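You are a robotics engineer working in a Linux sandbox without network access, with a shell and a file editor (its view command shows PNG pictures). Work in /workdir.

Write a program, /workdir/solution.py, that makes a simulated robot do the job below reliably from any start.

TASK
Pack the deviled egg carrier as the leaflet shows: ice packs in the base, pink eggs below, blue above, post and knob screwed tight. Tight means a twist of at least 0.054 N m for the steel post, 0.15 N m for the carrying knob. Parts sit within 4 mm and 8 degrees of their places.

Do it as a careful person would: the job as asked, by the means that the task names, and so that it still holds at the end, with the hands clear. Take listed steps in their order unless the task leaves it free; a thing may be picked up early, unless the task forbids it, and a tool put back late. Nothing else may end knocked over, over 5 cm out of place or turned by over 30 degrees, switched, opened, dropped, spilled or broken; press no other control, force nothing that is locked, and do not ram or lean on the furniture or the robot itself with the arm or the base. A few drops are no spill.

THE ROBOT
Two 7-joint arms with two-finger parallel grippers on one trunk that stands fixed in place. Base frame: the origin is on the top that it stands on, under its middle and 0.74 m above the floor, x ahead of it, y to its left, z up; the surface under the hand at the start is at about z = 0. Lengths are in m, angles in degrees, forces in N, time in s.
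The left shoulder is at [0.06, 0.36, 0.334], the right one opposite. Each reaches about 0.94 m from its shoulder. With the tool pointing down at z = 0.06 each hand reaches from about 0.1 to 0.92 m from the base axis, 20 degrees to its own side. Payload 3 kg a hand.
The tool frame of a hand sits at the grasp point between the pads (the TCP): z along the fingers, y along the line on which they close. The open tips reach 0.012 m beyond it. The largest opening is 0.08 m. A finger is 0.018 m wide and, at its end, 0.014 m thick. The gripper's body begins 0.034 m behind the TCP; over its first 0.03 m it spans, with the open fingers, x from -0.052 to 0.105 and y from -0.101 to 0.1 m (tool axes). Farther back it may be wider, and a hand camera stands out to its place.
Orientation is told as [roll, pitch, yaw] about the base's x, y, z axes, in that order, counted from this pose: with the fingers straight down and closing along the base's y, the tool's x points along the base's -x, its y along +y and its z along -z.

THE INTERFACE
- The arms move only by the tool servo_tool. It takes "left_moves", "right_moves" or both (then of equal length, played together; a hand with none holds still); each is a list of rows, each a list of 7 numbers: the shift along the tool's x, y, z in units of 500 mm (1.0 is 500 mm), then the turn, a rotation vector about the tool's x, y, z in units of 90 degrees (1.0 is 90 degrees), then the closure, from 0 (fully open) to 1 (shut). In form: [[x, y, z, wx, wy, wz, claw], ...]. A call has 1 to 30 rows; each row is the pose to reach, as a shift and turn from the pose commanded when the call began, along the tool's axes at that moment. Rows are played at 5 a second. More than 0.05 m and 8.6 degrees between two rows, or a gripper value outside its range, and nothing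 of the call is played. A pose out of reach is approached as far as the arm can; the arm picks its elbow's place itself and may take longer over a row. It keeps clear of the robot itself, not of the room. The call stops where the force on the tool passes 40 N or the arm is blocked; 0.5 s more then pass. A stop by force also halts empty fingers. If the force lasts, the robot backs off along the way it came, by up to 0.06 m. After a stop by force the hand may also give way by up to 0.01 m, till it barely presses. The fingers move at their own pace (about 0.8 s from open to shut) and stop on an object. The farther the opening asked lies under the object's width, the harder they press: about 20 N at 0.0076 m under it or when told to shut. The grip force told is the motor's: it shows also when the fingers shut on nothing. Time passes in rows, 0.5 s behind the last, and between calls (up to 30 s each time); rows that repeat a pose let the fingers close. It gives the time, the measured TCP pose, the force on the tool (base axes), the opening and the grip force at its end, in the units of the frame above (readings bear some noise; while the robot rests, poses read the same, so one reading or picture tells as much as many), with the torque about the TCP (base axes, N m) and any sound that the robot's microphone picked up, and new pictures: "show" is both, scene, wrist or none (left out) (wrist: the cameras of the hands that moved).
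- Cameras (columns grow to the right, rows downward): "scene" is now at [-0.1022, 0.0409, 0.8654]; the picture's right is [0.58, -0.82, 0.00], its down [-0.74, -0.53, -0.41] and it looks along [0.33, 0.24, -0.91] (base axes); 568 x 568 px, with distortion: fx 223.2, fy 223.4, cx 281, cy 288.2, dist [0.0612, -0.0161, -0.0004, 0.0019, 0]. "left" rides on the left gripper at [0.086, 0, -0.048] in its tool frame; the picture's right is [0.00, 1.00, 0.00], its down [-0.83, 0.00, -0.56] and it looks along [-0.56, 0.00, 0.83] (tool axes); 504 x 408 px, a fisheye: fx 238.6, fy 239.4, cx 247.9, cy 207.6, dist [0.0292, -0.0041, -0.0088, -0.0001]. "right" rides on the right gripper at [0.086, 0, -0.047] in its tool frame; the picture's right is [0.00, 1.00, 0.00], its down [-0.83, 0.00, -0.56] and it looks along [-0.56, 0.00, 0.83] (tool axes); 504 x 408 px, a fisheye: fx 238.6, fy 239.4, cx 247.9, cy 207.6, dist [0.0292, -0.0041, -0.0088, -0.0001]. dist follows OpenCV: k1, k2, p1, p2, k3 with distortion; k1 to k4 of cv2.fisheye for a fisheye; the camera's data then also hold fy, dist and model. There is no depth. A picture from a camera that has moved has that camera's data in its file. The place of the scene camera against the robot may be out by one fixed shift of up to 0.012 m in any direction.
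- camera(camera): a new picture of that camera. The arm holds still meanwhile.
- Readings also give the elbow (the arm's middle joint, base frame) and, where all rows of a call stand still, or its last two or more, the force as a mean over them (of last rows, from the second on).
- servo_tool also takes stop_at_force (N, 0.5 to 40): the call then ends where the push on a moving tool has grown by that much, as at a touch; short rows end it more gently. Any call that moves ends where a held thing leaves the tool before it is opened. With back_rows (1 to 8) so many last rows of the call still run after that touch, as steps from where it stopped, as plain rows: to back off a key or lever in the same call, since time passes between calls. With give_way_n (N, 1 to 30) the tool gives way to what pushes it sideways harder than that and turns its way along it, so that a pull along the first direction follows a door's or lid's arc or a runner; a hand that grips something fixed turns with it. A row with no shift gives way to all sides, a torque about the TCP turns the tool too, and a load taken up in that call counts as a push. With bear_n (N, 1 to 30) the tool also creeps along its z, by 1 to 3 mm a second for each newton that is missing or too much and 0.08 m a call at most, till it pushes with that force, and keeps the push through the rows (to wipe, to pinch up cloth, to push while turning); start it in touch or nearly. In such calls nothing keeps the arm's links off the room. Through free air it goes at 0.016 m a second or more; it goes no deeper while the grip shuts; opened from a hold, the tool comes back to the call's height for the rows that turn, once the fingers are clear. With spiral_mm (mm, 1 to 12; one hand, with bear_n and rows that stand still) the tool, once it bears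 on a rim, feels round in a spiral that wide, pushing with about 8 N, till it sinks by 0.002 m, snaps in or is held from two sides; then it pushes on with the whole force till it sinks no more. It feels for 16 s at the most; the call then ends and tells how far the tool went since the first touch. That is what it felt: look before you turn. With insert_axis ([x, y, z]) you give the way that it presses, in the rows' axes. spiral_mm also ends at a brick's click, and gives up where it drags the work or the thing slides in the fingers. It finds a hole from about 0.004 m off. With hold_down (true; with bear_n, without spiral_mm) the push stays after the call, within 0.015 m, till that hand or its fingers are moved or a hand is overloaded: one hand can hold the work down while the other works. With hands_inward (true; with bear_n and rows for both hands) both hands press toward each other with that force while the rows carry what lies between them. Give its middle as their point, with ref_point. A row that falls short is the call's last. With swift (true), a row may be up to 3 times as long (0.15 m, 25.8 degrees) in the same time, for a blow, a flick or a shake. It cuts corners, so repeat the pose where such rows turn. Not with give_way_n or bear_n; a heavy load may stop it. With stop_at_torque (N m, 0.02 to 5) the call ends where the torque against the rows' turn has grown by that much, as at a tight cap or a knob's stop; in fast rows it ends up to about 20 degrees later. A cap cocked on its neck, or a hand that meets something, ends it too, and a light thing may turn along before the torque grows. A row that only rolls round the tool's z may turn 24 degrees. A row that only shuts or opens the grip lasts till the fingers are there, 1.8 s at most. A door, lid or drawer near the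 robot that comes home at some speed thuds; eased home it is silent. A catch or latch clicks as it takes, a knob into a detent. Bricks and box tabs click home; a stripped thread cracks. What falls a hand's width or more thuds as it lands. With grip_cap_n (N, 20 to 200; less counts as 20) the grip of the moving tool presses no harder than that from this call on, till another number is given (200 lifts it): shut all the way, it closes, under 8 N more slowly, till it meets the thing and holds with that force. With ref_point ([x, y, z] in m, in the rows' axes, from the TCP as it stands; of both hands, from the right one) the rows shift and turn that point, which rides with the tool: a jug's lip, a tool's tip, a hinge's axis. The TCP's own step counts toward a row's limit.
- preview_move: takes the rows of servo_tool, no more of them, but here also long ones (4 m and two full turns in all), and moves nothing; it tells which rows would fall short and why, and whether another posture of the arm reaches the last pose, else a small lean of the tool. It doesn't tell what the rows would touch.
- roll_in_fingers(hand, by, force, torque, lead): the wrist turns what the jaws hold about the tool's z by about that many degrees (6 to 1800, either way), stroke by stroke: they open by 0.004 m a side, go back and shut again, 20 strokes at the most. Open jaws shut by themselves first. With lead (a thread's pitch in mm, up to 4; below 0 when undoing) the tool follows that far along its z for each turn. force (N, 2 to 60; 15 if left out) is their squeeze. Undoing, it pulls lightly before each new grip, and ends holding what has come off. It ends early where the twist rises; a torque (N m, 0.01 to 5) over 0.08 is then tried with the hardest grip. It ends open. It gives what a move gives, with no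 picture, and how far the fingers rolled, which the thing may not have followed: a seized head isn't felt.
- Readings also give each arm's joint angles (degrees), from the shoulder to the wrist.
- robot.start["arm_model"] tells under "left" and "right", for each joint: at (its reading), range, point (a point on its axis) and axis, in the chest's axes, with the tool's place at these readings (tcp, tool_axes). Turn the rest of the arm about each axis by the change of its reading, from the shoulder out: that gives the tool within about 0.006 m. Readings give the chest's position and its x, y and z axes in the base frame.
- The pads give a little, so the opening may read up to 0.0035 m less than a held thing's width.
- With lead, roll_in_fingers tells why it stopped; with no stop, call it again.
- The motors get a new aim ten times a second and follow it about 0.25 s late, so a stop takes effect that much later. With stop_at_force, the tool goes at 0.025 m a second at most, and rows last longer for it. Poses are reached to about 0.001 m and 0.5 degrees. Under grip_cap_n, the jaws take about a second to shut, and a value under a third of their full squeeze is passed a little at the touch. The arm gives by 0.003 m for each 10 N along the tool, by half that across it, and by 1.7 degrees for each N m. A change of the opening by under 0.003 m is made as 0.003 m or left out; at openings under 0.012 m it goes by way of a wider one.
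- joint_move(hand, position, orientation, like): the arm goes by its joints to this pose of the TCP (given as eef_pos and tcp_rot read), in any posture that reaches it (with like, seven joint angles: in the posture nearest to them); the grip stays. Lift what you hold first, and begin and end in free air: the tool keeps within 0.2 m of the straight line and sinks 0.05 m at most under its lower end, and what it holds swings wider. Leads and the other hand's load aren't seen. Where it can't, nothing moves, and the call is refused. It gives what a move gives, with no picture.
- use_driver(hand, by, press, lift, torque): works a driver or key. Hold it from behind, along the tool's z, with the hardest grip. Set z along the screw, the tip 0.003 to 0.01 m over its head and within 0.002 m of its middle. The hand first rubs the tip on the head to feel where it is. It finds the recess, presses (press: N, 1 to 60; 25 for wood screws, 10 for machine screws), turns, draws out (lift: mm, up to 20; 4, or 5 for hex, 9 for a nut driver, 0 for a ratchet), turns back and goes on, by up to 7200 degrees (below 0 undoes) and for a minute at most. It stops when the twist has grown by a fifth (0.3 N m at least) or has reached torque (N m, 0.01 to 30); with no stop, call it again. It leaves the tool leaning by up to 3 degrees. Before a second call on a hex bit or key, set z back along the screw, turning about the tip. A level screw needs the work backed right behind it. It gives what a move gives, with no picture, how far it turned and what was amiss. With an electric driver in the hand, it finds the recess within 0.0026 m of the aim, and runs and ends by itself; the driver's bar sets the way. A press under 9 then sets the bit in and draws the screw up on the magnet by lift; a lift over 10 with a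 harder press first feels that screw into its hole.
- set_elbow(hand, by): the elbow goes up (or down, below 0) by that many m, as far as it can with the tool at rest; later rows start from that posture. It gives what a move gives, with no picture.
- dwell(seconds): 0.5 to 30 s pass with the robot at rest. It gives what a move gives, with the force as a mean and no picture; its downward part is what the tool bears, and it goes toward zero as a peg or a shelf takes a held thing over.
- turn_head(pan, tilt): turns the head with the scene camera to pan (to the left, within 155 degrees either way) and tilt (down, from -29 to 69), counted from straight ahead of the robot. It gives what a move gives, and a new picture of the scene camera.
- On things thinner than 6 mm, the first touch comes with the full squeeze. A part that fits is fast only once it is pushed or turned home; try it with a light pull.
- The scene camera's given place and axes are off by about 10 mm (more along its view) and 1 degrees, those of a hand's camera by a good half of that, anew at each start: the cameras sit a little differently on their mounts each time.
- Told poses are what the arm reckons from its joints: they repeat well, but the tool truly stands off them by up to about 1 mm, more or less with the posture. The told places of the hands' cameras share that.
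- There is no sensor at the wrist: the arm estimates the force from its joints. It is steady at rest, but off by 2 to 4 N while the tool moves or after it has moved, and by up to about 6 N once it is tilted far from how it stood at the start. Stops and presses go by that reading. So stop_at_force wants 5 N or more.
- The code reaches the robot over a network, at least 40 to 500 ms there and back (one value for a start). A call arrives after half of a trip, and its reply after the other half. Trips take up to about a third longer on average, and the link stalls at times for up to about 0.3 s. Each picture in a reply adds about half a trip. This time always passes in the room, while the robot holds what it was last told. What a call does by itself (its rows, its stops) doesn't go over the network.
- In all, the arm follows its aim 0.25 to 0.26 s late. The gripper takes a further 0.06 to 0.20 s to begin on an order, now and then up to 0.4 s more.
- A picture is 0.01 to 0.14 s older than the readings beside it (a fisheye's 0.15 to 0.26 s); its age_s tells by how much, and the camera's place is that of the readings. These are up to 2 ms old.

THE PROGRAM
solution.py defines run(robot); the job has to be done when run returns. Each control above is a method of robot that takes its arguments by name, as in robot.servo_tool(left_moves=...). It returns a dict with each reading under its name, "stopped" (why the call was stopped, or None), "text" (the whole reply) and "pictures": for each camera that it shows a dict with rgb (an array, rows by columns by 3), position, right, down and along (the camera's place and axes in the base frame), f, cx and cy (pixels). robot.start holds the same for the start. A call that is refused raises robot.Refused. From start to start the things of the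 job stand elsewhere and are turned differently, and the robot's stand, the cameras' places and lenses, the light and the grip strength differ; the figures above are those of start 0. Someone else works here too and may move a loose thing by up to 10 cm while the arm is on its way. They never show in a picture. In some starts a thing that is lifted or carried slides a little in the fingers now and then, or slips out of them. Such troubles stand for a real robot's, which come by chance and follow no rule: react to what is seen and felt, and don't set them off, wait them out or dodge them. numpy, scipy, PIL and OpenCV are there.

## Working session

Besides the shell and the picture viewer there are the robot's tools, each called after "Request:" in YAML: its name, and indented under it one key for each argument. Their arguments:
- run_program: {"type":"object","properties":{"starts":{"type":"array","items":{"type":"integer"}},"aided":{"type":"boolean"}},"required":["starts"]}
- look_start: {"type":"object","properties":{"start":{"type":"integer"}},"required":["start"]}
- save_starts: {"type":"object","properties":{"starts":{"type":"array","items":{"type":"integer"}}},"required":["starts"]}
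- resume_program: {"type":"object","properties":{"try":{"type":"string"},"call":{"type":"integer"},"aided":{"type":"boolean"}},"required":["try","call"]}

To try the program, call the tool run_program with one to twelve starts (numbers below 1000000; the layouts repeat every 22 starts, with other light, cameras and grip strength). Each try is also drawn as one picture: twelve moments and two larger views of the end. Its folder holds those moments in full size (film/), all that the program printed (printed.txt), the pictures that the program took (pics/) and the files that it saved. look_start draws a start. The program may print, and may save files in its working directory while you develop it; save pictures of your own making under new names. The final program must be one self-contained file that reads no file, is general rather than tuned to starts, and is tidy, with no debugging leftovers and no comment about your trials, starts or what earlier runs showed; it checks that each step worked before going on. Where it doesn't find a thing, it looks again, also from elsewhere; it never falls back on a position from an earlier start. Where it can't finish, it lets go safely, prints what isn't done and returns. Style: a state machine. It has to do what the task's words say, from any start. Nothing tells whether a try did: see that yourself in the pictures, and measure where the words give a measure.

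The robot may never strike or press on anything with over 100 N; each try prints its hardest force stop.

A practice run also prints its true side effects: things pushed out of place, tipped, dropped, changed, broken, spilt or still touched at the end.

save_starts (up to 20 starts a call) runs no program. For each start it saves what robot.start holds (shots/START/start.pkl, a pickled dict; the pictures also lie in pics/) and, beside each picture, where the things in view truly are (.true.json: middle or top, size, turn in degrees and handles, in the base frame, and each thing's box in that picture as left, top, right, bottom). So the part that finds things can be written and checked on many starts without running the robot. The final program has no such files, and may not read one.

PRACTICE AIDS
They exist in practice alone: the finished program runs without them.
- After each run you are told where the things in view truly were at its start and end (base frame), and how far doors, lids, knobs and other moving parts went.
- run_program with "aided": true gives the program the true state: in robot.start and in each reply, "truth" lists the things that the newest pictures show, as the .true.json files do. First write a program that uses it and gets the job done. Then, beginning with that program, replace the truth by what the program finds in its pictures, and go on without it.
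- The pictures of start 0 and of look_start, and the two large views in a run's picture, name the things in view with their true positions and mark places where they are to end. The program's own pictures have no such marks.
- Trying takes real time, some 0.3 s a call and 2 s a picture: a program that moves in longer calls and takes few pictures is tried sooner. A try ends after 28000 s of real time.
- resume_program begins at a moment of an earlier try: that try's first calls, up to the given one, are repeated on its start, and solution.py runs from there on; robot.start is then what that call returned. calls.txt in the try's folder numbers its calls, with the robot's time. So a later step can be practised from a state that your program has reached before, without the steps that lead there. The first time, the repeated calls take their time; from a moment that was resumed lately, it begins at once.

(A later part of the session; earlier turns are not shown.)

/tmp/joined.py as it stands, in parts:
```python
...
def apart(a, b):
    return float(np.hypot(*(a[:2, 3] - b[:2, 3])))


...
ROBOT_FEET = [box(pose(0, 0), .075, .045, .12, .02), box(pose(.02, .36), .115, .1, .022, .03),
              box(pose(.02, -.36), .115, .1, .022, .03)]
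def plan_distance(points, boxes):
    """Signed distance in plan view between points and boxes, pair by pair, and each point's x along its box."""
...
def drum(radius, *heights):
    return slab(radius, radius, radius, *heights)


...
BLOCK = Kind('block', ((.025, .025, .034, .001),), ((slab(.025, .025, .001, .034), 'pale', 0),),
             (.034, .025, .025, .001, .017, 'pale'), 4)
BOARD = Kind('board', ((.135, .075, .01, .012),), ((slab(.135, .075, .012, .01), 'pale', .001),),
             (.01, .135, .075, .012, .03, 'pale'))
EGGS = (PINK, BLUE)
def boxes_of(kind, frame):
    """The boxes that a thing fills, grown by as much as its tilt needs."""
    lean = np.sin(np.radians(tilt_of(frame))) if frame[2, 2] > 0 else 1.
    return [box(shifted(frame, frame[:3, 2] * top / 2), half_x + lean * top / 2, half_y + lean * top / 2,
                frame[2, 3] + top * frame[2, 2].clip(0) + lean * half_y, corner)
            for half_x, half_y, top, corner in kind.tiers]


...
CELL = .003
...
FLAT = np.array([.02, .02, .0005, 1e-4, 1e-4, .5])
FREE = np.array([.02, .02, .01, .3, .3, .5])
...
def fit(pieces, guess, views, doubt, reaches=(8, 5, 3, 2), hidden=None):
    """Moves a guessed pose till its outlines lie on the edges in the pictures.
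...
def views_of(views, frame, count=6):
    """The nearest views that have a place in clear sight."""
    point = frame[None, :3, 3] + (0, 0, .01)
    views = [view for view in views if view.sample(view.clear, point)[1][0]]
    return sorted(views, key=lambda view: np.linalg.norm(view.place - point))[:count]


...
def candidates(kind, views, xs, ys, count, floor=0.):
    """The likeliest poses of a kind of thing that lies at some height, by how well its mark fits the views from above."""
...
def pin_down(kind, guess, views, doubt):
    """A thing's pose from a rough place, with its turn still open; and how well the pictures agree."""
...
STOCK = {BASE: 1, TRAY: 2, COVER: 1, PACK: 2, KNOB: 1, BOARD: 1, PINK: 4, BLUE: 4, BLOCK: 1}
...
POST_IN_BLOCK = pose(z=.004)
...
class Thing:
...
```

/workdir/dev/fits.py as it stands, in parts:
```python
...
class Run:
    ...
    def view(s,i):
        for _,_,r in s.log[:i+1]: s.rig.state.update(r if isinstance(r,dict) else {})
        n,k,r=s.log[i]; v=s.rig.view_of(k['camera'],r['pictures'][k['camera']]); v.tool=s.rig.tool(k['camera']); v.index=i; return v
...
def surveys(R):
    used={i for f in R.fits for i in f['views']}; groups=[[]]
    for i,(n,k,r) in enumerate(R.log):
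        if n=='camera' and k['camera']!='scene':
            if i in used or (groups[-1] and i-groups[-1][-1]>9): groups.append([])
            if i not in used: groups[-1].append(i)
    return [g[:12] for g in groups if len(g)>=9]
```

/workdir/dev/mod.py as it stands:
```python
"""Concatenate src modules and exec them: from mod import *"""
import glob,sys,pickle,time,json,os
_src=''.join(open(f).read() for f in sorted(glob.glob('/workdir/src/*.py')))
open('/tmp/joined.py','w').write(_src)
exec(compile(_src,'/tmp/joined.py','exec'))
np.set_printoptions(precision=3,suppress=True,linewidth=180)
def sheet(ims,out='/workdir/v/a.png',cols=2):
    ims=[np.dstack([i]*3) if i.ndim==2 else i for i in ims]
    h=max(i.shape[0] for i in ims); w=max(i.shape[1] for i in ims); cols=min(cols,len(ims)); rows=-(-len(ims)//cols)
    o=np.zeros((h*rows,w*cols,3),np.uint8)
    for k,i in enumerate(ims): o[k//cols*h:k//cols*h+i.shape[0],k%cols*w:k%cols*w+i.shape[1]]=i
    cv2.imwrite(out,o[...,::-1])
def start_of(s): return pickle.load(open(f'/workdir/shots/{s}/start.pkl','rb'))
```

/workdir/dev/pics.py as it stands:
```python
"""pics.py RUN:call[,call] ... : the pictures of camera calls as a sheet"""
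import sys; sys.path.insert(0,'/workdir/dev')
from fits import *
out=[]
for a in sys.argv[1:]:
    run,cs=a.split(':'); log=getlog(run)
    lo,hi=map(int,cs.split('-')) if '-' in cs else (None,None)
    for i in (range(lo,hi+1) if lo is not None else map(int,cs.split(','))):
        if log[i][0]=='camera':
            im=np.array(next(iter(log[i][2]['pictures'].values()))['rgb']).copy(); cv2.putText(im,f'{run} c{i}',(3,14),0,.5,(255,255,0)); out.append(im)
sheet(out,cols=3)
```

```bash
cd /workdir; for s in 683 731 809 832; do echo == $s; grep -n -B3 -A6 trouble runs/053_start$s/notes.txt | cut -c1-170 | head -60; done; cat dev/rec.py | head -60
```

```text
== 683
12- 116   197 s  PLAN right tray at [ 0.221 -0.045  0.   ] lean 0 width 0.020 cost 0.2 
13- 124   210 s  PLAN left tray at [ 0.221 -0.045  0.   ] lean 0 width 0.020 cost 0.2 
14- 131   219 s  PLAN right tray at [ 0.221 -0.045  0.   ] lean 0 width 0.020 cost 0.2 
15: 140   233 s  trouble in put: the right arm was stopped on its way: stopped (right hand): the held thing left the tool; the commanded pose is now the measured one
16: 140   233 s  trouble in recover: the tray has slipped out of the fingers
17- 169   277 s  PLAN left tray at [0.35  0.17  0.035] lean 0 width 0.020 cost 0.2 
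18- 193   330 s     off by [-0.5 -0.5  0.4] mm, turned 0.0, tilted 0.5 True
19- 193   330 s  lower tray is in place
20- 193   330 s  PLAN right pink egg at [0.269 0.293 0.01 ] lean 15 width 0.041 cost 1.9 
21- 214   362 s     off by [ 0.1  0.3 -0.2] mm, turned -0.4, tilted 2.8 True
22- 214   362 s     off by [ 0.1  0.3 -0.2] mm, turned -0.4, tilted 2.8 True
--
57- 438   786 s     off by [ 0.1 -1.1 -1. ] mm, turned -0.1, tilted 1.1 True
58- 438   786 s  blue egg is in place
59- 442   791 s  PLAN right cover at [ 0.484 -0.242 -0.001] lean 0 width 0.031 cost 0.4 
60: 461   840 s  trouble in put: the cover stays on the rim of the base
61- 503   911 s  PLAN right cover at [ 0.483 -0.243 -0.001] lean 0 width 0.031 cost 0.4 
62- 519   939 s  cover is in place
63- 519   939 s  PLAN left knob at [ 0.146 -0.172 -0.   ] lean 12 width 0.037 cost 1.4 to [ 0.19  -0.135]
64- 539   970 s  knob is set down elsewhere
65- 539   970 s  PLAN left knob at [ 0.191 -0.134 -0.   ] lean 0 width 0.037 cost 0.2 
66- 555   995 s  knob is in place
== 731
11- 101   180 s  PLAN right tray at [ 0.432 -0.022 -0.   ] lean 0 width 0.020 cost 0.4 
12- 111   198 s  PLAN right tray at [ 0.432 -0.022 -0.   ] lean 0 width 0.020 cost 0.4 
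13- 120   215 s  PLAN right tray at [ 0.432 -0.022 -0.   ] lean 0 width 0.020 cost 0.4 
14: 123   220 s  trouble in take: the tray is not where it was
15- 152   264 s  PLAN right tray at [ 0.45  -0.075 -0.   ] lean 0 width 0.020 cost 0.3 
16- 175   310 s     off by [-0.2  0.5  0.8] mm, turned 0.3, tilted 0.4 True
17- 175   310 s  lower tray is in place
18- 175   310 s  PLAN right pink egg at [0.385 0.339 0.01 ] lean 0 width 0.041 cost 0.7 
19- 192   339 s     off by [-0.1 -0.1  0. ] mm, turned -0.4, tilted 1.2 True
20- 192   339 s     off by [-0.1 -0.1  0. ] mm, turned -0.4, tilted 1.2 True
--
33- 253   422 s  pink egg is in place
34- 253   422 s  PLAN right post at [ 0.439 -0.55   0.004] lean 0 width 0.011 cost 0.4 
35- 257   431 s  PLAN right post at [ 0.446 -0.541  0.004] lean 0 width 0.011 cost 0.4 
36: 262   438 s  trouble in take: the fingers did not close on the post
37- 291   482 s  PLAN right post at [ 0.213 -0.252  0.004] lean 45 width 0.011 cost 1.8 
38- 306   513 s  post is in place
39- 326   632 s  post is tight
40- 327   632 s  PLAN left tray at [ 0.274 -0.08  -0.   ] lean 12 width 0.020 cost 1.8 
41- 353   674 s     off by [0.3 1.2 1.5] mm, turned -1.1, tilted 0.7 True
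42- 353   674 s  upper tray is in place
== 809
30- 253   470 s     off by [0.1 0.1 0.1] mm, turned 0.7, tilted 1.3 True
31- 253   470 s  pink egg is in place
32- 253   470 s  PLAN left pink egg at [0.058 0.216 0.   ] lean 15 width 0.053 cost 7.6 
33: 260   494 s  trouble in take: the fingers did not get down to the grip
34- 262   498 s  PLAN left pink egg at [0.059 0.218 0.   ] lean 15 width 0.054 cost 8.4 to [ 0.175 -0.09 ]
35- 284   554 s  pink egg is set down elsewhere
36- 284   554 s  PLAN left pink egg at [ 0.174 -0.089 -0.   ] lean 15 width 0.041 cost 1.4 
37- 304   584 s     off by [ 0.4 -0.6 -0.3] mm, turned 0.4, tilted 0.7 True
38- 304   584 s     off by [ 0.4 -0.6 -0.3] mm, turned 0.4, tilted 0.7 True
39- 304   584 s  pink egg is in place
== 832
4-  65   128 s  PLAN left ice pack at [ 0.477  0.161 -0.   ] lean 10 width 0.029 cost 1.8 to [ 0.329 -0.149]
5-  86   159 s  ice pack is set down elsewhere
6-  86   159 s  PLAN right ice pack at [ 0.355 -0.149 -0.   ] lean 0 width 0.029 cost 0.6 
7:  97   178 s  trouble in put: the right arm was stopped on its way: stopped (right hand): the held thing left the tool; the commanded pose is now the measured one
8:  97   178 s  trouble in recover: the ice pack has slipped out of the fingers
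9- 126   223 s  PLAN right ice pack at [ 0.366 -0.025  0.006] lean 1 width 0.029 cost 0.6 
10- 144   257 s     off by [-3.5 -1.  -0.9] mm, turned -1.1, tilted 3.2 True
11- 144   257 s     off by [-3.5 -1.  -0.9] mm, turned -1.1, tilted 3.2 True
12- 144   257 s  ice pack is in place
13- 144   257 s  PLAN right base at [ 0.296  0.151 -0.   ] lean 0 width 0.024 cost 0.3 to [0.36 0.15]
14- 159   278 s  base is set down elsewhere
--
56- 421   777 s     off by [-0.3 -0.1 -0.8] mm, turned -0.5, tilted 1.1 True
57- 421   777 s  blue egg is in place
58- 426   784 s  PLAN right cover at [ 0.504 -0.256 -0.001] lean 0 width 0.031 cost 0.4 
59: 436   801 s  trouble in put: the right arm was stopped on its way: stopped (right hand): the held thing left the tool; the commanded pose is now the measured one
60: 436   801 s  trouble in recover: the cover has slipped out of the fingers
61- 468   857 s  PLAN right cover at [ 0.543 -0.219 -0.   ] lean 0 width 0.031 cost 0.3 
62- 485   886 s  cover is in place
63- 485   886 s  PLAN left knob at [ 0.325 -0.226 -0.   ] lean 0 width 0.037 cost 1.2 
64- 505   922 s  knob is in place
65- 530  1135 s  knob is tight
66- 540  1154 s  the carrier is packed


class Recorder:
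    """Development only: logs every call and reply, and every close fit."""
    def __init__(self, robot):
        import time
        self.r, self.start, self.Refused, self.log, self.t0, self.clock = robot, robot.start, robot.Refused, [('start', {}, robot.start)], time.time(), time.time
        self.fits, self.notes, self.marks = [], [], []
        if not all(h in (robot.start.get('pictures') or {}) for h in HANDS):
            pictures = {h: self.camera(camera=h)['pictures'][h] for h in HANDS}
            self.start = dict(self.dwell(seconds=.5), pictures=pictures); self.log[0] = ('start', {}, self.start)
    def __getattr__(self, name):
        def call(**k):
            try:
                reply = getattr(self.r, name)(**k)
            except self.Refused as e:
                self.log.append((name, k, str(e))); self.notes.append((len(self.log) - 1, 'refused ' + str(e)[:150])); raise
            self.log.append((name, k, reply)); return reply
        return call
    def save(self, rig):
        import pickle, time, resource
        cams = {n: (c.fix, c.wood) for n, c in rig.cameras.items()}
        pickle.dump(self.log, open('log.pkl', 'wb')); pickle.dump(dict(fits=self.fits, notes=self.notes, cams=cams, marks=self.marks), open('dev.pkl', 'wb'))
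        open('notes.txt', 'w').write('\n'.join(f'{i:4d} {n}' for i, n in self.notes) + '\n')
        print('calls', len(self.log), 'real', round(self.clock() - self.t0), 'cpu', round(time.process_time()), 'MB', resource.getrusage(resource.RUSAGE_SELF).ru_maxrss // 1024)


def snapshot(packer):
    t = packer.table; plain = lambda things: [dict(vars(x), kind=x.kind.name, frame=x.frame.tolist()) for x in things]
    return dict(walls=t.walls.tolist(), stands=np.array(t.stands).tolist(), clutter=np.array(t.clutter).tolist(), loose=plain(t.loose), stack=plain(t.stack),
                parked={h: j.tolist() for h, j in packer.parked.items()}, cams={n: (c.fix.tolist(), None if c.wood is None else c.wood.tolist()) for n, c in packer.rig.cameras.items()})


def restore(packer, s):
    kinds = {k.name: k for k in (BASE, PACK, TRAY, PINK, BLUE, POST, COVER, KNOB, BLOCK, BOARD)}
    made = lambda things: [Thing(**{k: v for k, v in dict(x, kind=kinds[x['kind']], frame=np.array(x['frame'])).items() if k in Thing.__dataclass_fields__}) for x in things]
    t = packer.table = Table(np.array(s['walls'])); t.stands, t.clutter, t.loose, t.stack = s['stands'], s['clutter'], made(s['loose']), made(s['stack'])
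    packer.tuned = True; packer.parked.update({h: np.array(j) for h, j in s['parked'].items()}); packer.planner = Planner(t, packer.parked)
    for n, (fix, wood) in s['cams'].items(): packer.rig.cameras[n].fix, packer.rig.cameras[n].wood = np.array(fix), None if wood is None else np.array(wood)


def run(robot):
    import sys, traceback
    rec = Recorder(robot); packer = Packer(rec); G = globals(); plain = G['sighted']; look = packer.rig.look
    def looked(name):
        view = look(name); view.index = len(rec.log) - 1; return view
    def logged(thing, views, table, *a, **k):
        out = plain(thing, views, table, *a, **k)
        f = sys._getframe(1); f = f.f_back if f.f_code.co_name == 'look_for' else f
        rec.fits.append(dict(state=f.f_code.co_name, step=len(table.stack), held=packer.taken_at is not None and packer.plan.thing is thing, kind=thing.kind.name, guess=thing.frame.copy(), views=[getattr(v, 'index', None) for v in views], args=a, kw=k, out=out,
                             others=[(t.kind.name, t.frame.copy()) for t in table.things([thing])]))
        return out
    def say(words):
        rec.notes.append((len(rec.log) - 1, f'{packer.rig.state["time"]:5.0f} s  {words}'))
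        if words.startswith(('trouble', 'not ', 'the carrier')): print(rec.notes[-1][1][:110])
    sat = G['sits']
    def sits_(thing, step, table, strict):
        out = sat(thing, step, table, strict); off = np.linalg.inv(nearest_seat(thing, step, table)) @ thing.frame
        if sys._getframe(1).f_code.co_name == 'check': say(f'   off by {(off[:3, 3] * 1000).round(1)} mm, turned {wrapped(yaw_of(off), 180):.1f}, tilted {tilt_of(off):.1f} {out}')
        return out
```

View /workdir/runs/053_start832/film.png

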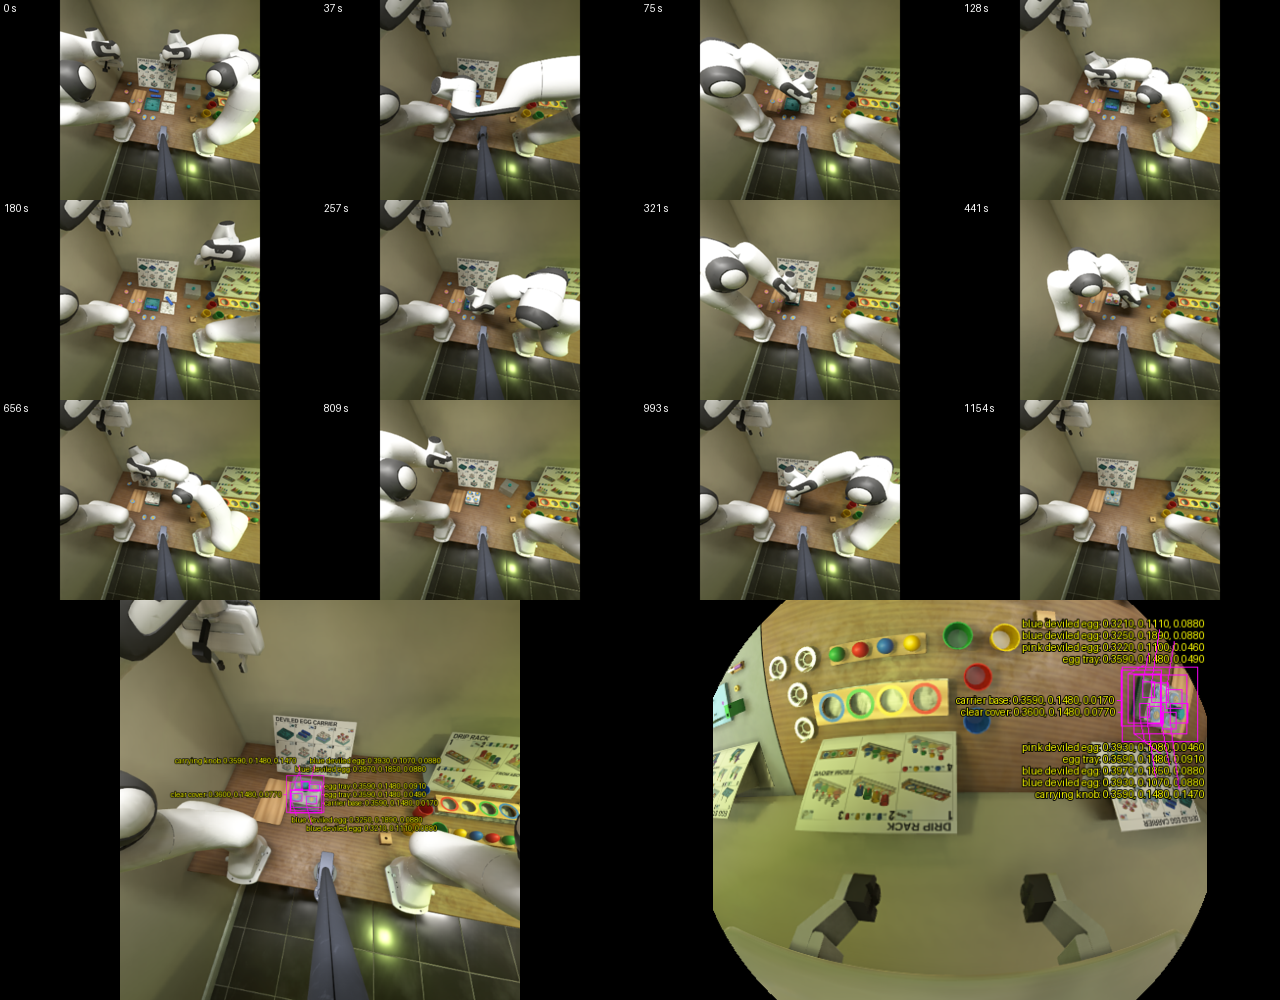

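```bash
cd /workdir; cat dev/fits.py; cat dev/t_agree.py | head -40; python3 dev/calls.py 053_start731 252 264 | cut -c1-220
```

```text
"""fits.py RUN [filter]: the close fits of a run against the truth; replay(run, i) gives what is needed to redo one."""
import sys; sys.path.insert(0,'/workdir/dev')
from data import *
from calls import rundir, getlog
NAME={v.name:k for k,v in KINDS.items()}; KIND={v.name:v for v in KINDS.values()}
def height(kind): return max(t[2] for t in kind.tiers)
def truth_of(log,i,kind,near):
    L=[t for t in log[i][2].get('truth') or [] if t['name']==NAME[kind.name]]
    return min(L,key=lambda t:np.linalg.norm(np.array(t['centre'])-near[:3,3])) if L else None
def err(kind,F,t):
    if F is None or t is None: return None
    c=(F@(0,0,height(kind)/2,1))[:3]; d=level(F)[:3,:3].T@(c-t['centre'])
    return np.r_[d*1000,wrapped(yaw_of(F)-t['yaw'],360/kind.turns) if kind.turns else 0,tilt_of(F),t['tilt']]
def fmt(e): return 'None' if e is None else '[%5.1f %5.1f %5.1f] yaw %5.1f tilt %4.1f/%4.1f'%tuple(e)
class Run:
    def __init__(s,name):
        s.dir=rundir(name); s.log=getlog(name); s.dev=pickle.load(open(s.dir+'/dev.pkl','rb')); s.fits=s.dev['fits']
        s.rig=Rig(Fake(s.log[0][2]))
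        for n,(fix,wood) in s.dev['cams'].items(): s.rig.cameras[n].fix,s.rig.cameras[n].wood=fix,wood
    def view(s,i):
        for _,_,r in s.log[:i+1]: s.rig.state.update(r if isinstance(r,dict) else {})
        n,k,r=s.log[i]; v=s.rig.view_of(k['camera'],r['pictures'][k['camera']]); v.tool=s.rig.tool(k['camera']); v.index=i; return v
    def table(s,f):
        T=Table(None); T.loose=[Thing(KIND[n],F) for n,F in f['others']]; return T
if __name__=='__main__':
    for name in sys.argv[1].split(','):
        R=Run(name)
        for j,f in enumerate(R.fits):
            i=f['views'][0] if f['views'] else None
            if i is None or len(f['views'])>1: continue
            kind=KIND[f['kind']]; t=truth_of(R.log,i,kind,f['guess'])
            line=f"{j:3d} c{i} s{f['step']} {f['state'][:6]:6s} {'held' if f['held'] else '    '} {f['kind']:9s} guess {fmt(err(kind,f['guess'],t))} | out {fmt(err(kind,f['out'],t))}"
            if len(sys.argv)<3 or all(w in line for w in sys.argv[2:]): print(line)
def draw(view,kind,frames,scale=2):
    im=cv2.resize(view.rgb,None,fx=scale,fy=scale,interpolation=cv2.INTER_CUBIC)
    for F,col in zip(frames,((255,0,0),(0,255,0),(255,255,0))):
        if F is None: continue
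        for pts,_,_ in kind.outlines:
            for p in view.project(outline(view,carried(F,pts))[0]): cv2.circle(im,tuple(int(round((x+.5)*scale-.5)) for x in p),1,col,-1)
    return im
def surveys(R):
    used={i for f in R.fits for i in f['views']}; groups=[[]]
    for i,(n,k,r) in enumerate(R.log):
        if n=='camera' and k['camera']!='scene':
            if i in used or (groups[-1] and i-groups[-1][-1]>9): groups.append([])
            if i not in used: groups[-1].append(i)
    return [g[:12] for g in groups if len(g)>=9]
import sys; sys.path.insert(0,'/workdir/dev')
from fits import *
import collections
res=collections.defaultdict(list)
for d in sorted(sum((glob.glob('/workdir/runs/'+p) for p in sys.argv[1].split(',')),[])):
    R=Run(os.path.basename(d))
    for f in R.fits:
        if None in f['views'] or not f['views'] or (len(sys.argv)>2 and f['kind']!=sys.argv[2]): continue
        kind=KIND[f['kind']]; views=[R.view(i) for i in f['views']]; a=list(f['args'])+[None]*3
        doubt=FLAT if a[0] is None else a[0]; pivot=SAME if a[1] is None else a[1]; turns=f['kw'].get('turns') or a[2] or [SAME]
        back,hidden=np.linalg.inv(pivot),hidden_by(R.table(f).loose)
        pieces=[(carried(back,p),l,r) for p,l,r in kind.outlines]
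        F,ag,n=max([fit(pieces,f['guess']@pivot@t,views,doubt,hidden=hidden) for t in turns],key=lambda t:t[1])
        res[f['state'],f['kind']].append((round(ag,2),n,d[-3:],f['views'][0]))
for k,v in sorted(res.items()): print(k,len(v),'median',np.median([x[0] for x in v]),sorted(v)[:4])
252 422 joint l  p [327.2, 44.7, 100.6] [0.0, 54.9, -74.5] F [2.4, -0.5, -0.7] w60.0 g0.1  
253 cam
254 427 joint l  p [419.9, 330.5, 599.9] [-0.3, 0.0, 0.0] F [0.9, -0.9, -1.1] w60.0 g0.0  
255 428 servo r 1r [0, 0, 0] w33  p [420.0, -500.1, 599.9] [0.0, -0.1, 0.2] F [-0.4, -0.9, -0.4] w33.4 g0.1  
256 431 joint r  p [439.3, -549.8, 177.4] [-0.1, -0.2, -29.6] F [0.1, -0.8, -0.3] w33.4 g0.0  
257 cam
258 433 joint r  p [446.8, -540.7, 177.7] [-0.2, -0.2, -30.0] F [-0.8, -2.3, -0.4] w33.4 g0.1  
259 cam
260 434 joint r  p [446.1, -542.4, 137.7] [-0.2, -0.1, -30.5] F [-0.2, 0.0, 0.3] w33.4 g0.1  
261 437 servo r 5r [0, 0, 35] w33 stop7.0 p [445.8, -541.6, 103.3] [0.2, 0.2, -30.5] F [0.0, -0.9, -1.4] w33.4 g0.0  
262 438 servo r 1r [0, 0, 0] w0  p [445.8, -541.6, 103.2] [0.2, 0.2, -30.5] F [-0.1, -1.0, -1.5] w0.0 g31.2  
263 439 servo r 1r [0, 0, 0] w10  p [445.8, -541.6, 103.2] [0.2, 0.2, -30.5] F [-0.1, -1.0, -1.6] w9.9 g0.0  
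264 441 servo r 3r [0, 0, -40] w10 stop14.0 p [446.0, -541.6, 142.9] [0.2, 0.2, -30.5] F [0.6, -0.4, 0.3] w9.9 g0.1  
```

```bash
cd /workdir; python3 dev/pics.py 053_start731:252-262; sed -n 60,100p dev/rec.py | cut -c1-260
```

```text
        return out
    G['sits'] = sits_
    chosen = G['next_move']
    def moved(planner, joints):
        p, step = chosen(planner, joints)
        if p: say(f'PLAN {p.hand} {p.thing.kind.name} at {p.thing.frame[:3, 3].round(3)} lean {tilt_of(p.take.tool):.0f} width {p.grip.width:.3f} cost {p.cost:.1f} ' + ('' if step else f'to {p.put.tool[:2, 3].round(3)}'))
        return p, step
    choose = packer.choose
    def choose_():
        rec.marks.append((packer.rig.state['time'], snapshot(packer)))
        if len(packer.table.stack) >= G.get('STOP_AT', 99): return None
        return choose()
    choose_.__name__ = 'choose'
    packer.rig.look, G['sighted'], packer.say, G['next_move'], packer.choose = looked, logged, say, moved, choose_
    if 'RESUME' in G:
        restore(packer, G['RESUME']); packer.get_bearings = choose_
    try:
        G['probe'](packer) if 'probe' in G else packer.run()
    except Exception:
        rec.notes.append((len(rec.log) - 1, traceback.format_exc())); print(traceback.format_exc()[-600:])
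    finally:
        rec.save(packer.rig)
```

View /workdir/v/a.png

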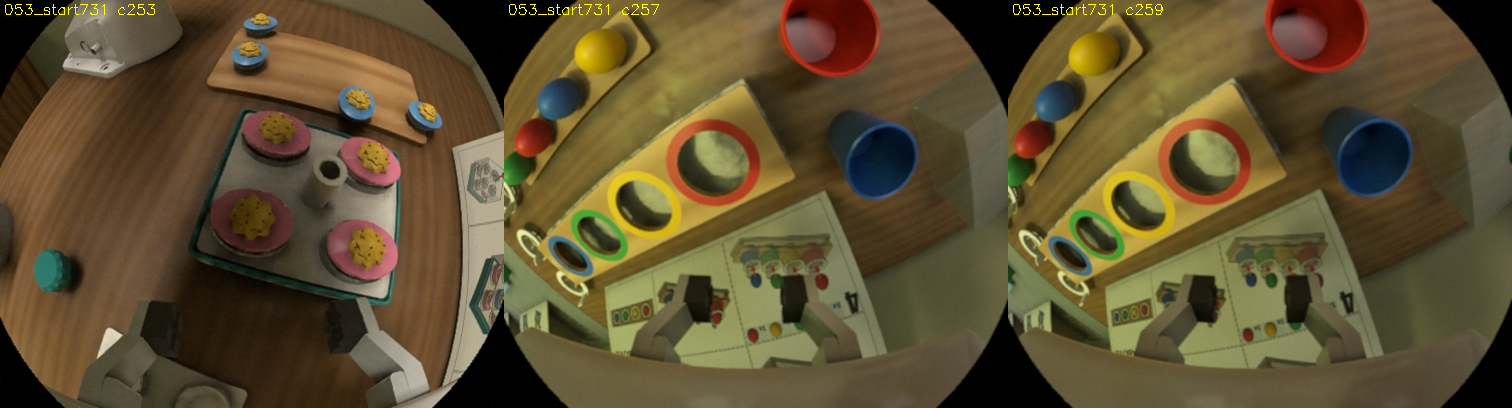

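```bash
cd /workdir; cat dev/data.py | head -40; cat > dev/t_block.py <<'E'
import sys; sys.path.insert(0,'/workdir/dev')
from fits import *
for d in sorted(sum((glob.glob('/workdir/runs/'+p) for p in sys.argv[1].split(',')),[])):
    try: R=Run(os.path.basename(d))
    except Exception as e: print(d,e); continue
    marks=R.dev['marks']
    walls=np.array(marks[0][1]['walls'])
    true=[np.array(t['frame']) for t in marks[0][1]['loose'] if t['kind']=='block']
    for g in surveys(R):
        views=[R.view(i) for i in g]
        xs, ys = np.arange(-.05, walls[0], CELL), np.arange(-.55, walls[1], CELL)
        out=[]
        for guess,score in candidates(BLOCK,views,xs,ys,9):
            F,ag=pin_down(BLOCK,guess,views,FLAT)
            if ag>.3 and apart(F,guess)<.015:
                P=F@POST_IN_BLOCK
                pieces=((drum(.006,.036,.109),'dark',0),)
                vs=views_of(views,P)
                f,pa,n=fit(pieces,P,vs,FLAT/10,(3,2,2))
                out.append(f"{'T' if true and apart(F,true[0])<.02 else 'f'}({F[0,3]:.2f},{F[1,3]:.2f}) s{score:.2f} a{ag:.2f} post{pa:.2f}")
        print(d[-8:],g[0],' | '.join(out),flush=True)
E
time python3 dev/t_block.py '053*,052*' 2>&1 | cut -c1-250
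```

```text
import sys; sys.path.insert(0,'/workdir/dev')
from mod import *
class Fake:
    Refused=Exception
    def __init__(s,start): s.start=start
def load(run):
    """rig, list of (hand, view, truth) for every camera call, merged truth"""
    log=pickle.load(open(f'/workdir/runs/{run}/log.pkl','rb')); rig=Rig(Fake(log[0][2])); out=[]; T={}
    first=[rig.view_of(h,log[0][2]['pictures'][h]) for h in HANDS]
    for name,k,r in log:
        if isinstance(r,str): continue
        rig.state.update(r)
        if name=='camera':
            v=rig.view_of(k['camera'],r['pictures'][k['camera']]); v.hand=k['camera']; v.truth=r.get('truth'); v.tool=rig.tool(v.hand) if v.hand in HANDS else None; v.t=rig.state['time']; out.append(v)
            for t in r.get('truth') or []: T[(t['name'],tuple(np.round(t['centre'],2)))]=t
    return rig,first,out,list(T.values())
RUNS=sorted(os.path.basename(os.path.dirname(f)) for f in glob.glob('/workdir/runs/02[456]*/log.pkl'))
def ready(run):
    rig,first,V,T=load(run); f=f'/workdir/runs/{run}/fix.pkl'; S=[v for v in V if v.tool[2,3]>.24]
    if not os.path.exists(f):
        calibrate(S,shared_details(S)); pickle.dump({h:rig.cameras[h].fix for h in HANDS},open(f,'wb'))
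    for h,x in pickle.load(open(f,'rb')).items(): rig.cameras[h].fix=x
    for v in V+first: v.aim()
    learn_wood(S)
    return rig,S,[v for v in V if v.tool[2,3]<=.24],T
KINDS={'carrier base':BASE,'ice pack':PACK,'egg tray':TRAY,'pink deviled egg':PINK,'blue deviled egg':BLUE,'steel post':POST,'clear cover':COVER,'carrying knob':KNOB,'wooden block':BLOCK,'serving board':BOARD}
def tpose(t): return pose(*t['centre'][:2],t['foot_top_z'][0],t['yaw'])
def overlay(v,pieces,F,scale=4,pad=14,size=380):
    P=[outline(v,carried(F,p))[0] for p,*_ in pieces]; uv=v.project(np.vstack(P)); lo=uv.min(0)-pad; hi=uv.max(0)+pad; scale=size/(hi-lo).max(); c=(lo+hi)/2
    M=np.array([[scale,0,size/2-c[0]*scale],[0,scale,size/2-c[1]*scale]]); im=cv2.warpAffine(v.rgb,M,(size,size),flags=cv2.INTER_CUBIC)
    im=np.uint8(255*(im/max(np.percentile(im,99),1)).clip(0,1)**.8)
    for p in uv: cv2.circle(im,tuple(np.int32((M@np.r_[p,1])*16)),20,(255,0,0),-1,cv2.LINE_AA,4)
    return im
start334 4 T(0.18,0.04) s0.91 a0.95 post0.77 | f(0.44,-0.51) s0.59 a0.40 post0.18
start499 4 T(0.29,0.13) s0.90 a0.96 post0.68 | f(0.44,-0.49) s0.49 a0.35 post0.05 | f(0.40,-0.49) s0.42 a0.36 post0.17
start499 74 T(0.29,0.13) s0.78 a0.86 post0.73 | f(0.44,-0.23) s0.55 a0.31 post0.09 | f(0.44,-0.32) s0.52 a0.34 post0.03 | f(0.44,-0.48) s0.52 a0.52 post0.04 | f(0.39,-0.48) s0.50 a0.43 post0.14 | f(0.44,0.88) s0.49 a0.31 post0.02
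start522 4 T(0.27,0.12) s0.75 a0.94 post0.73 | f(0.44,-0.51) s0.57 a0.41 post0.25 | f(0.39,-0.51) s0.48 a0.41 post0.20
start522 391 T(0.27,0.12) s0.85 a0.99 post0.23 | f(0.44,-0.33) s0.61 a0.32 post0.04 | f(0.44,-0.51) s0.52 a0.42 post0.26 | f(0.38,-0.50) s0.50 a0.33 post0.06 | f(0.38,-0.41) s0.48 a0.30 post0.06
start549 4 T(0.14,-0.21) s0.78 a0.93 post0.51 | f(0.37,-0.49) s0.55 a0.31 post0.03
start549 153 T(0.14,-0.21) s0.57 a0.81 post0.72 | f(0.37,-0.50) s0.38 a0.35 post0.06
start557 4 f(0.44,-0.55) s0.86 a0.40 post0.14 | f(0.40,-0.55) s0.76 a0.45 post0.11 | T(0.26,-0.17) s0.66 a0.88 post0.53 | f(0.42,-0.46) s0.43 a0.31 post0.06
start557 55 f(0.44,-0.55) s1.12 a0.58 post0.16 | f(0.39,-0.55) s0.81 a0.51 post0.14 | T(0.26,-0.17) s0.64 a0.79 post0.55
start557 92 f(0.42,-0.55) s0.90 a0.56 post0.00 | T(0.26,-0.17) s0.73 a0.92 post0.58 | f(0.44,-0.55) s0.63 a0.52 post0.19 | f(0.42,-0.45) s0.46 a0.31 post0.09 | f(0.39,-0.55) s0.44 a0.35 post0.18
start557 365 f(0.44,-0.55) s0.88 a0.40 post0.14 | f(0.40,-0.55) s0.77 a0.44 post0.15 | T(0.26,-0.17) s0.66 a0.91 post0.74
start586 4 T(0.25,0.12) s0.80 a0.89 post0.72 | f(0.44,-0.51) s0.57 a0.38 post0.22 | f(0.39,-0.51) s0.49 a0.34 post0.10
start586 237 T(0.25,0.12) s0.81 a0.92 post0.76 | f(0.44,-0.34) s0.65 a0.35 post0.09 | f(0.44,-0.51) s0.57 a0.37 post0.17 | f(0.39,-0.51) s0.49 a0.30 post0.11
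start613 4 T(0.28,0.09) s0.75 a0.83 post0.72 | f(0.44,-0.51) s0.61 a0.45 post0.21 | f(0.39,-0.51) s0.50 a0.43 post0.17
start613 208 T(0.28,0.09) s0.64 a0.79 post0.60 | f(0.44,-0.33) s0.63 a0.31 post0.06 | f(0.44,-0.24) s0.60 a0.32 post0.07 | f(0.44,-0.51) s0.53 a0.35 post0.29 | f(0.38,-0.50) s0.52 a0.33 post0.10
start613 393 T(0.27,0.09) s1.07 a0.83 post0.13 | f(0.44,-0.51) s0.62 a0.46 post0.16 | f(0.44,-0.42) s0.61 a0.31 post0.15 | f(0.44,-0.33) s0.60 a0.33 post0.06 | f(0.37,-0.50) s0.52 a0.30 post0.04
start641 4 T(0.15,0.06) s0.91 a0.95 post0.75 | f(0.44,-0.51) s0.55 a0.40 post0.20
start641 72 T(0.15,0.06) s0.89 a0.84 post0.73 | f(0.44,0.67) s0.53 a0.33 post0.07 | f(0.44,-0.42) s0.53 a0.30 post0.08 | f(0.46,-0.50) s0.50 a0.35 post0.02
start641 287 T(0.15,0.06) s0.94 a0.87 post0.72 | f(0.44,-0.52) s0.63 a0.36 post0.18 | f(0.44,-0.34) s0.57 a0.31 post0.11
start660 3 T(0.24,0.07) s0.75 a0.86 post0.69 | f(0.44,-0.52) s0.58 a0.35 post0.22 | f(0.39,-0.52) s0.46 a0.38 post0.12
start683 4 T(0.21,-0.28) s1.00 a0.96 post0.53 | f(0.38,-0.55) s0.83 a0.42 post0.11 | f(0.35,-0.55) s0.75 a0.51 post0.16
start683 145 f(0.38,-0.55) s1.13 a0.63 post0.12 | T(0.21,-0.28) s0.99 a0.96 post0.60 | f(0.34,-0.55) s0.76 a0.49 post0.08
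start683 474 T(0.21,-0.28) s1.12 a1.00 post0.13 | f(0.37,-0.55) s0.88 a0.59 post0.00 | f(0.39,-0.55) s0.55 a0.55 post0.14 | f(0.67,-0.33) s0.55 a0.32 post0.00
start706 4 T(0.25,0.06) s0.74 a0.92 post0.80 | f(0.44,-0.51) s0.55 a0.42 post0.12
start731 5 f(0.44,-0.55) s0.91 a0.50 post0.18 | T(0.21,-0.25) s0.82 a0.91 post0.55 | f(0.40,-0.55) s0.77 a0.49 post0.10 | f(0.42,-0.46) s0.42 a0.34 post0.08
start731 127 f(0.44,-0.55) s1.16 a0.57 post0.18 | T(0.21,-0.25) s0.89 a0.82 post0.51 | f(0.39,-0.55) s0.83 a0.52 post0.14 | f(0.41,-0.45) s0.41 a0.37 post0.08 | f(0.31,-0.51) s0.37 a0.33 post0.02
start731 267 f(0.44,-0.55) s0.87 a0.50 post0.19 | f(0.40,-0.55) s0.84 a0.43 post0.17 | T(0.21,-0.25) s0.74 a0.77 post0.64 | f(0.42,-0.45) s0.45 a0.35 post0.07
start756 4 f(0.44,-0.55) s0.89 a0.46 post0.18 | T(0.24,-0.28) s0.86 a0.92 post0.64 | f(0.40,-0.55) s0.79 a0.38 post0.12 | f(0.41,-0.46) s0.37 a0.33 post0.06
start783 3 T(0.15,-0.13) s0.91 a0.93 post0.46 | f(0.40,-0.55) s0.89 a0.54 post0.11 | f(0.45,-0.55) s0.69 a0.48 post0.11 | f(0.42,-0.45) s0.57 a0.32 post0.10
start809 4 T(0.24,-0.25) s0.66 a0.90 post0.61 | f(0.36,-0.50) s0.51 a0.32 post0.09 | f(0.27,-0.54) s0.46 a0.31 post0.08
start832 4 T(0.20,-0.26) s0.89 a0.80 post0.70 | f(0.44,-0.55) s0.89 a0.47 post0.30 | f(0.39,-0.55) s0.78 a0.43 post0.15 | f(0.42,-0.45) s0.43 a0.36 post0.06
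start832 101 f(0.44,-0.55) s1.08 a0.60 post0.08 | T(0.20,-0.27) s0.94 a0.75 post0.64 | f(0.39,-0.55) s0.77 a0.53 post0.13 | f(0.41,-0.45) s0.44 a0.30 post0.14
start832 439 T(0.20,-0.26) s1.01 a0.97 post0.15 | f(0.42,-0.55) s0.93 a0.56 post0.02 | f(0.47,-0.55) s0.58 a0.33 post0.12 | f(0.39,-0.55) s0.54 a0.49 post0.27 | f(0.42,-0.45) s0.45 a0.34 post0.08
real	0m41.660s
user	0m41.301s
sys	0m0.903s
```

```bash
cd /workdir; cat > dev/t_rank.py <<'E'
import sys; sys.path.insert(0,'/workdir/dev')
from fits import *
import collections
res=collections.defaultdict(list)
for d in sorted(sum((glob.glob('/workdir/runs/'+p) for p in sys.argv[1].split(',')),[])):
    try: R=Run(os.path.basename(d))
    except Exception as e: print(d,e); continue
    marks=R.dev['marks']
    for g in surveys(R):
        t=R.log[g[-1]][2]['time']; m=[s for tt,s in marks if tt>=t]
        if not m: continue
        m=m[0]; walls=np.array(m['walls'])
        views=[R.view(i) for i in g]
        xs, ys = np.arange(-.05, walls[0], CELL), np.arange(-.55, walls[1], CELL)
        things=[Thing(KIND[x['kind']],np.array(x['frame'])) for x in m['loose']+m['stack']]
        order=list(STOCK)
        for kind,count in STOCK.items():
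            if kind is BLOCK: continue
            true=[np.array(x['frame']) for x in m['loose']+m['stack'][:1]*(len(m['stack'])==1) if x['kind']==kind.name]
            if not true: continue
            before=[x for x in things if (x.kind in order[:order.index(kind)] and x.kind is not BOARD)]+[Thing(KIND[x['kind']],np.array(x['frame'])) for x in m['stack'][1:]]
            taken=np.array(ROBOT_FEET+m['stands']+([] if kind is BOARD else [b for x in before for b in boxes_of(x.kind,x.frame)]))
            for guess,score in candidates(kind,views,xs,ys,count+8):
                if plan_distance(guess[:3,3],taken)[0].min()<=.004: continue
                F,ag=pin_down(kind,guess,views,FREE if kind in EGGS else FLAT)
                if apart(F,guess)<.015:
                    dist=min(apart(F,x) for x in true)
                    if dist<.015 or dist>kind.tiers[0][0]: res[kind.name,dist<.015].append((round(ag,2),round(float(score),2),d[-3:],g[0],F[:2,3].round(2).tolist()))
for (k,T),v in sorted(res.items()):
    v=sorted(v,reverse=not T); print(k,'TRUE' if T else 'false',len(v),v[:5])
E
time python3 dev/t_rank.py '053*,052*,049*' 2>&1 | cut -c1-330
```

```text
Traceback (most recent call last):
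  File "/workdir/dev/t_rank.py", line 10, in <module>
    t=R.log[g[-1]][2]['time']; m=[s for tt,s in marks if tt>=t]
      ~~~~~~~~~~~~~~~^^^^^^^^
KeyError: 'time'
real	0m0.477s
user	0m0.571s
sys	0m0.069s
```

```bash
cd /workdir; sed -i "s/t=R.log\[g\[-1\]\]\[2\]\['time'\]/t=max(r['time'] for _,_,r in R.log[:g[-1]] if isinstance(r,dict) and 'time' in r)/" dev/t_rank.py; time python3 dev/t_rank.py '053*,052*,049*' 2>&1 | cut -c1-330
```

```text
base TRUE 28 [(0.85, 0.78, '641', 4, [0.3, 0.45]), (0.86, 0.79, '706', 4, [0.3, 0.44]), (0.89, 0.77, '428', 4, [0.3, 0.45]), (0.89, 0.82, '557', 92, [0.3, 0.15]), (0.9, 0.76, '586', 4, [0.31, 0.43])]
blue egg false 64 [(0.45, 0.41, '522', 391, [0.27, -0.38]), (0.45, 0.4, '451', 91, [0.27, -0.38]), (0.44, 0.39, '428', 312, [0.27, -0.38]), (0.44, 0.38, '499', 74, [0.27, -0.27]), (0.43, 0.5, '474', 4, [0.28, -0.48])]
blue egg TRUE 168 [(0.65, 0.51, '428', 312, [0.61, 0.71]), (0.66, 0.42, '358', 4, [0.53, 0.81]), (0.68, 0.43, '428', 4, [0.61, 0.71]), (0.7, 0.61, '613', 4, [0.54, 0.72]), (0.72, 0.69, '613', 4, [0.38, 0.76])]
board false 161 [(0.57, 0.32, '499', 74, [0.71, -0.56]), (0.42, 0.33, '832', 101, [0.18, 0.33]), (0.42, 0.33, '832', 4, [0.18, 0.33]), (0.4, 0.31, '660', 3, [0.59, -0.33]), (0.39, 0.28, '586', 4, [0.59, -0.37])]
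board TRUE 46 [(0.71, 0.93, '613', 4, [0.35, 0.63]), (0.8, 0.74, '405', 3, [0.35, 0.33]), (0.8, 0.82, '731', 267, [0.35, 0.33]), (0.8, 1.01, '613', 393, [0.35, 0.63]), (0.81, 0.78, '683', 145, [0.3, 0.33])]
cover false 66 [(0.1, 0.5, '660', 3, [0.7, -0.48]), (0.09, 0.34, '586', 4, [0.69, -0.48]), (0.09, 0.28, '641', 72, [0.29, 0.34]), (0.09, 0.27, '641', 4, [0.49, -0.54]), (0.08, 0.29, '451', 91, [0.26, 0.5])]
cover TRUE 45 [(0.61, 0.84, '405', 3, [0.55, -0.29]), (0.64, 0.85, '334', 53, [0.51, 0.03]), (0.69, 0.84, '613', 208, [0.45, 0.04]), (0.7, 0.87, '832', 4, [0.5, -0.26]), (0.72, 0.83, '660', 3, [0.54, 0.07])]
ice pack false 34 [(0.39, 0.33, '522', 4, [0.48, 0.52]), (0.36, 0.32, '586', 4, [0.49, 0.51]), (0.35, 0.32, '783', 3, [0.46, 0.18]), (0.34, 0.3, '557', 4, [0.48, 0.09]), (0.33, 0.3, '474', 4, [0.47, 0.4])]
ice pack TRUE 60 [(0.64, 0.75, '334', 53, [0.48, 0.42]), (0.65, 0.82, '832', 4, [0.41, 0.13]), (0.66, 0.6, '334', 130, [0.48, 0.42]), (0.68, 0.73, '334', 173, [0.48, 0.42]), (0.68, 0.74, '557', 4, [0.14, 0.12])]
knob false 1 [(0.41, 0.27, '660', 3, [0.27, -0.37])]
knob TRUE 46 [(0.71, 0.85, '557', 4, [0.16, -0.16]), (0.74, 0.8, '683', 145, [0.15, -0.17]), (0.74, 0.88, '334', 173, [0.17, 0.21]), (0.74, 0.88, '706', 4, [0.12, 0.18]), (0.75, 0.85, '499', 4, [0.21, 0.19])]
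pink egg false 1 [(0.12, 0.23, '586', 4, [0.36, -0.15])]
pink egg TRUE 144 [(0.66, 0.52, '334', 173, [0.17, 0.64]), (0.68, 0.5, '334', 130, [0.17, 0.64]), (0.69, 0.45, '641', 4, [0.47, 0.71]), (0.69, 0.52, '334', 4, [0.17, 0.64]), (0.7, 0.53, '334', 4, [0.17, 0.64])]
tray false 49 [(0.62, 0.62, '731', 127, [0.64, -0.56]), (0.55, 0.62, '557', 55, [0.59, -0.56]), (0.53, 0.62, '832', 101, [0.63, -0.56]), (0.46, 0.64, '557', 92, [0.64, -0.56]), (0.35, 0.51, '557', 55, [0.69, -0.56])]
tray TRUE 73 [(0.72, 0.65, '832', 101, [0.29, -0.02]), (0.77, 0.76, '499', 74, [0.44, 0.36]), (0.79, 0.72, '832', 4, [0.29, -0.02]), (0.82, 0.75, '832', 101, [0.44, -0.03]), (0.86, 0.7, '549', 4, [0.19, -0.08])]
real	4m6.307s
user	4m5.625s
sys	0m1.798s
```

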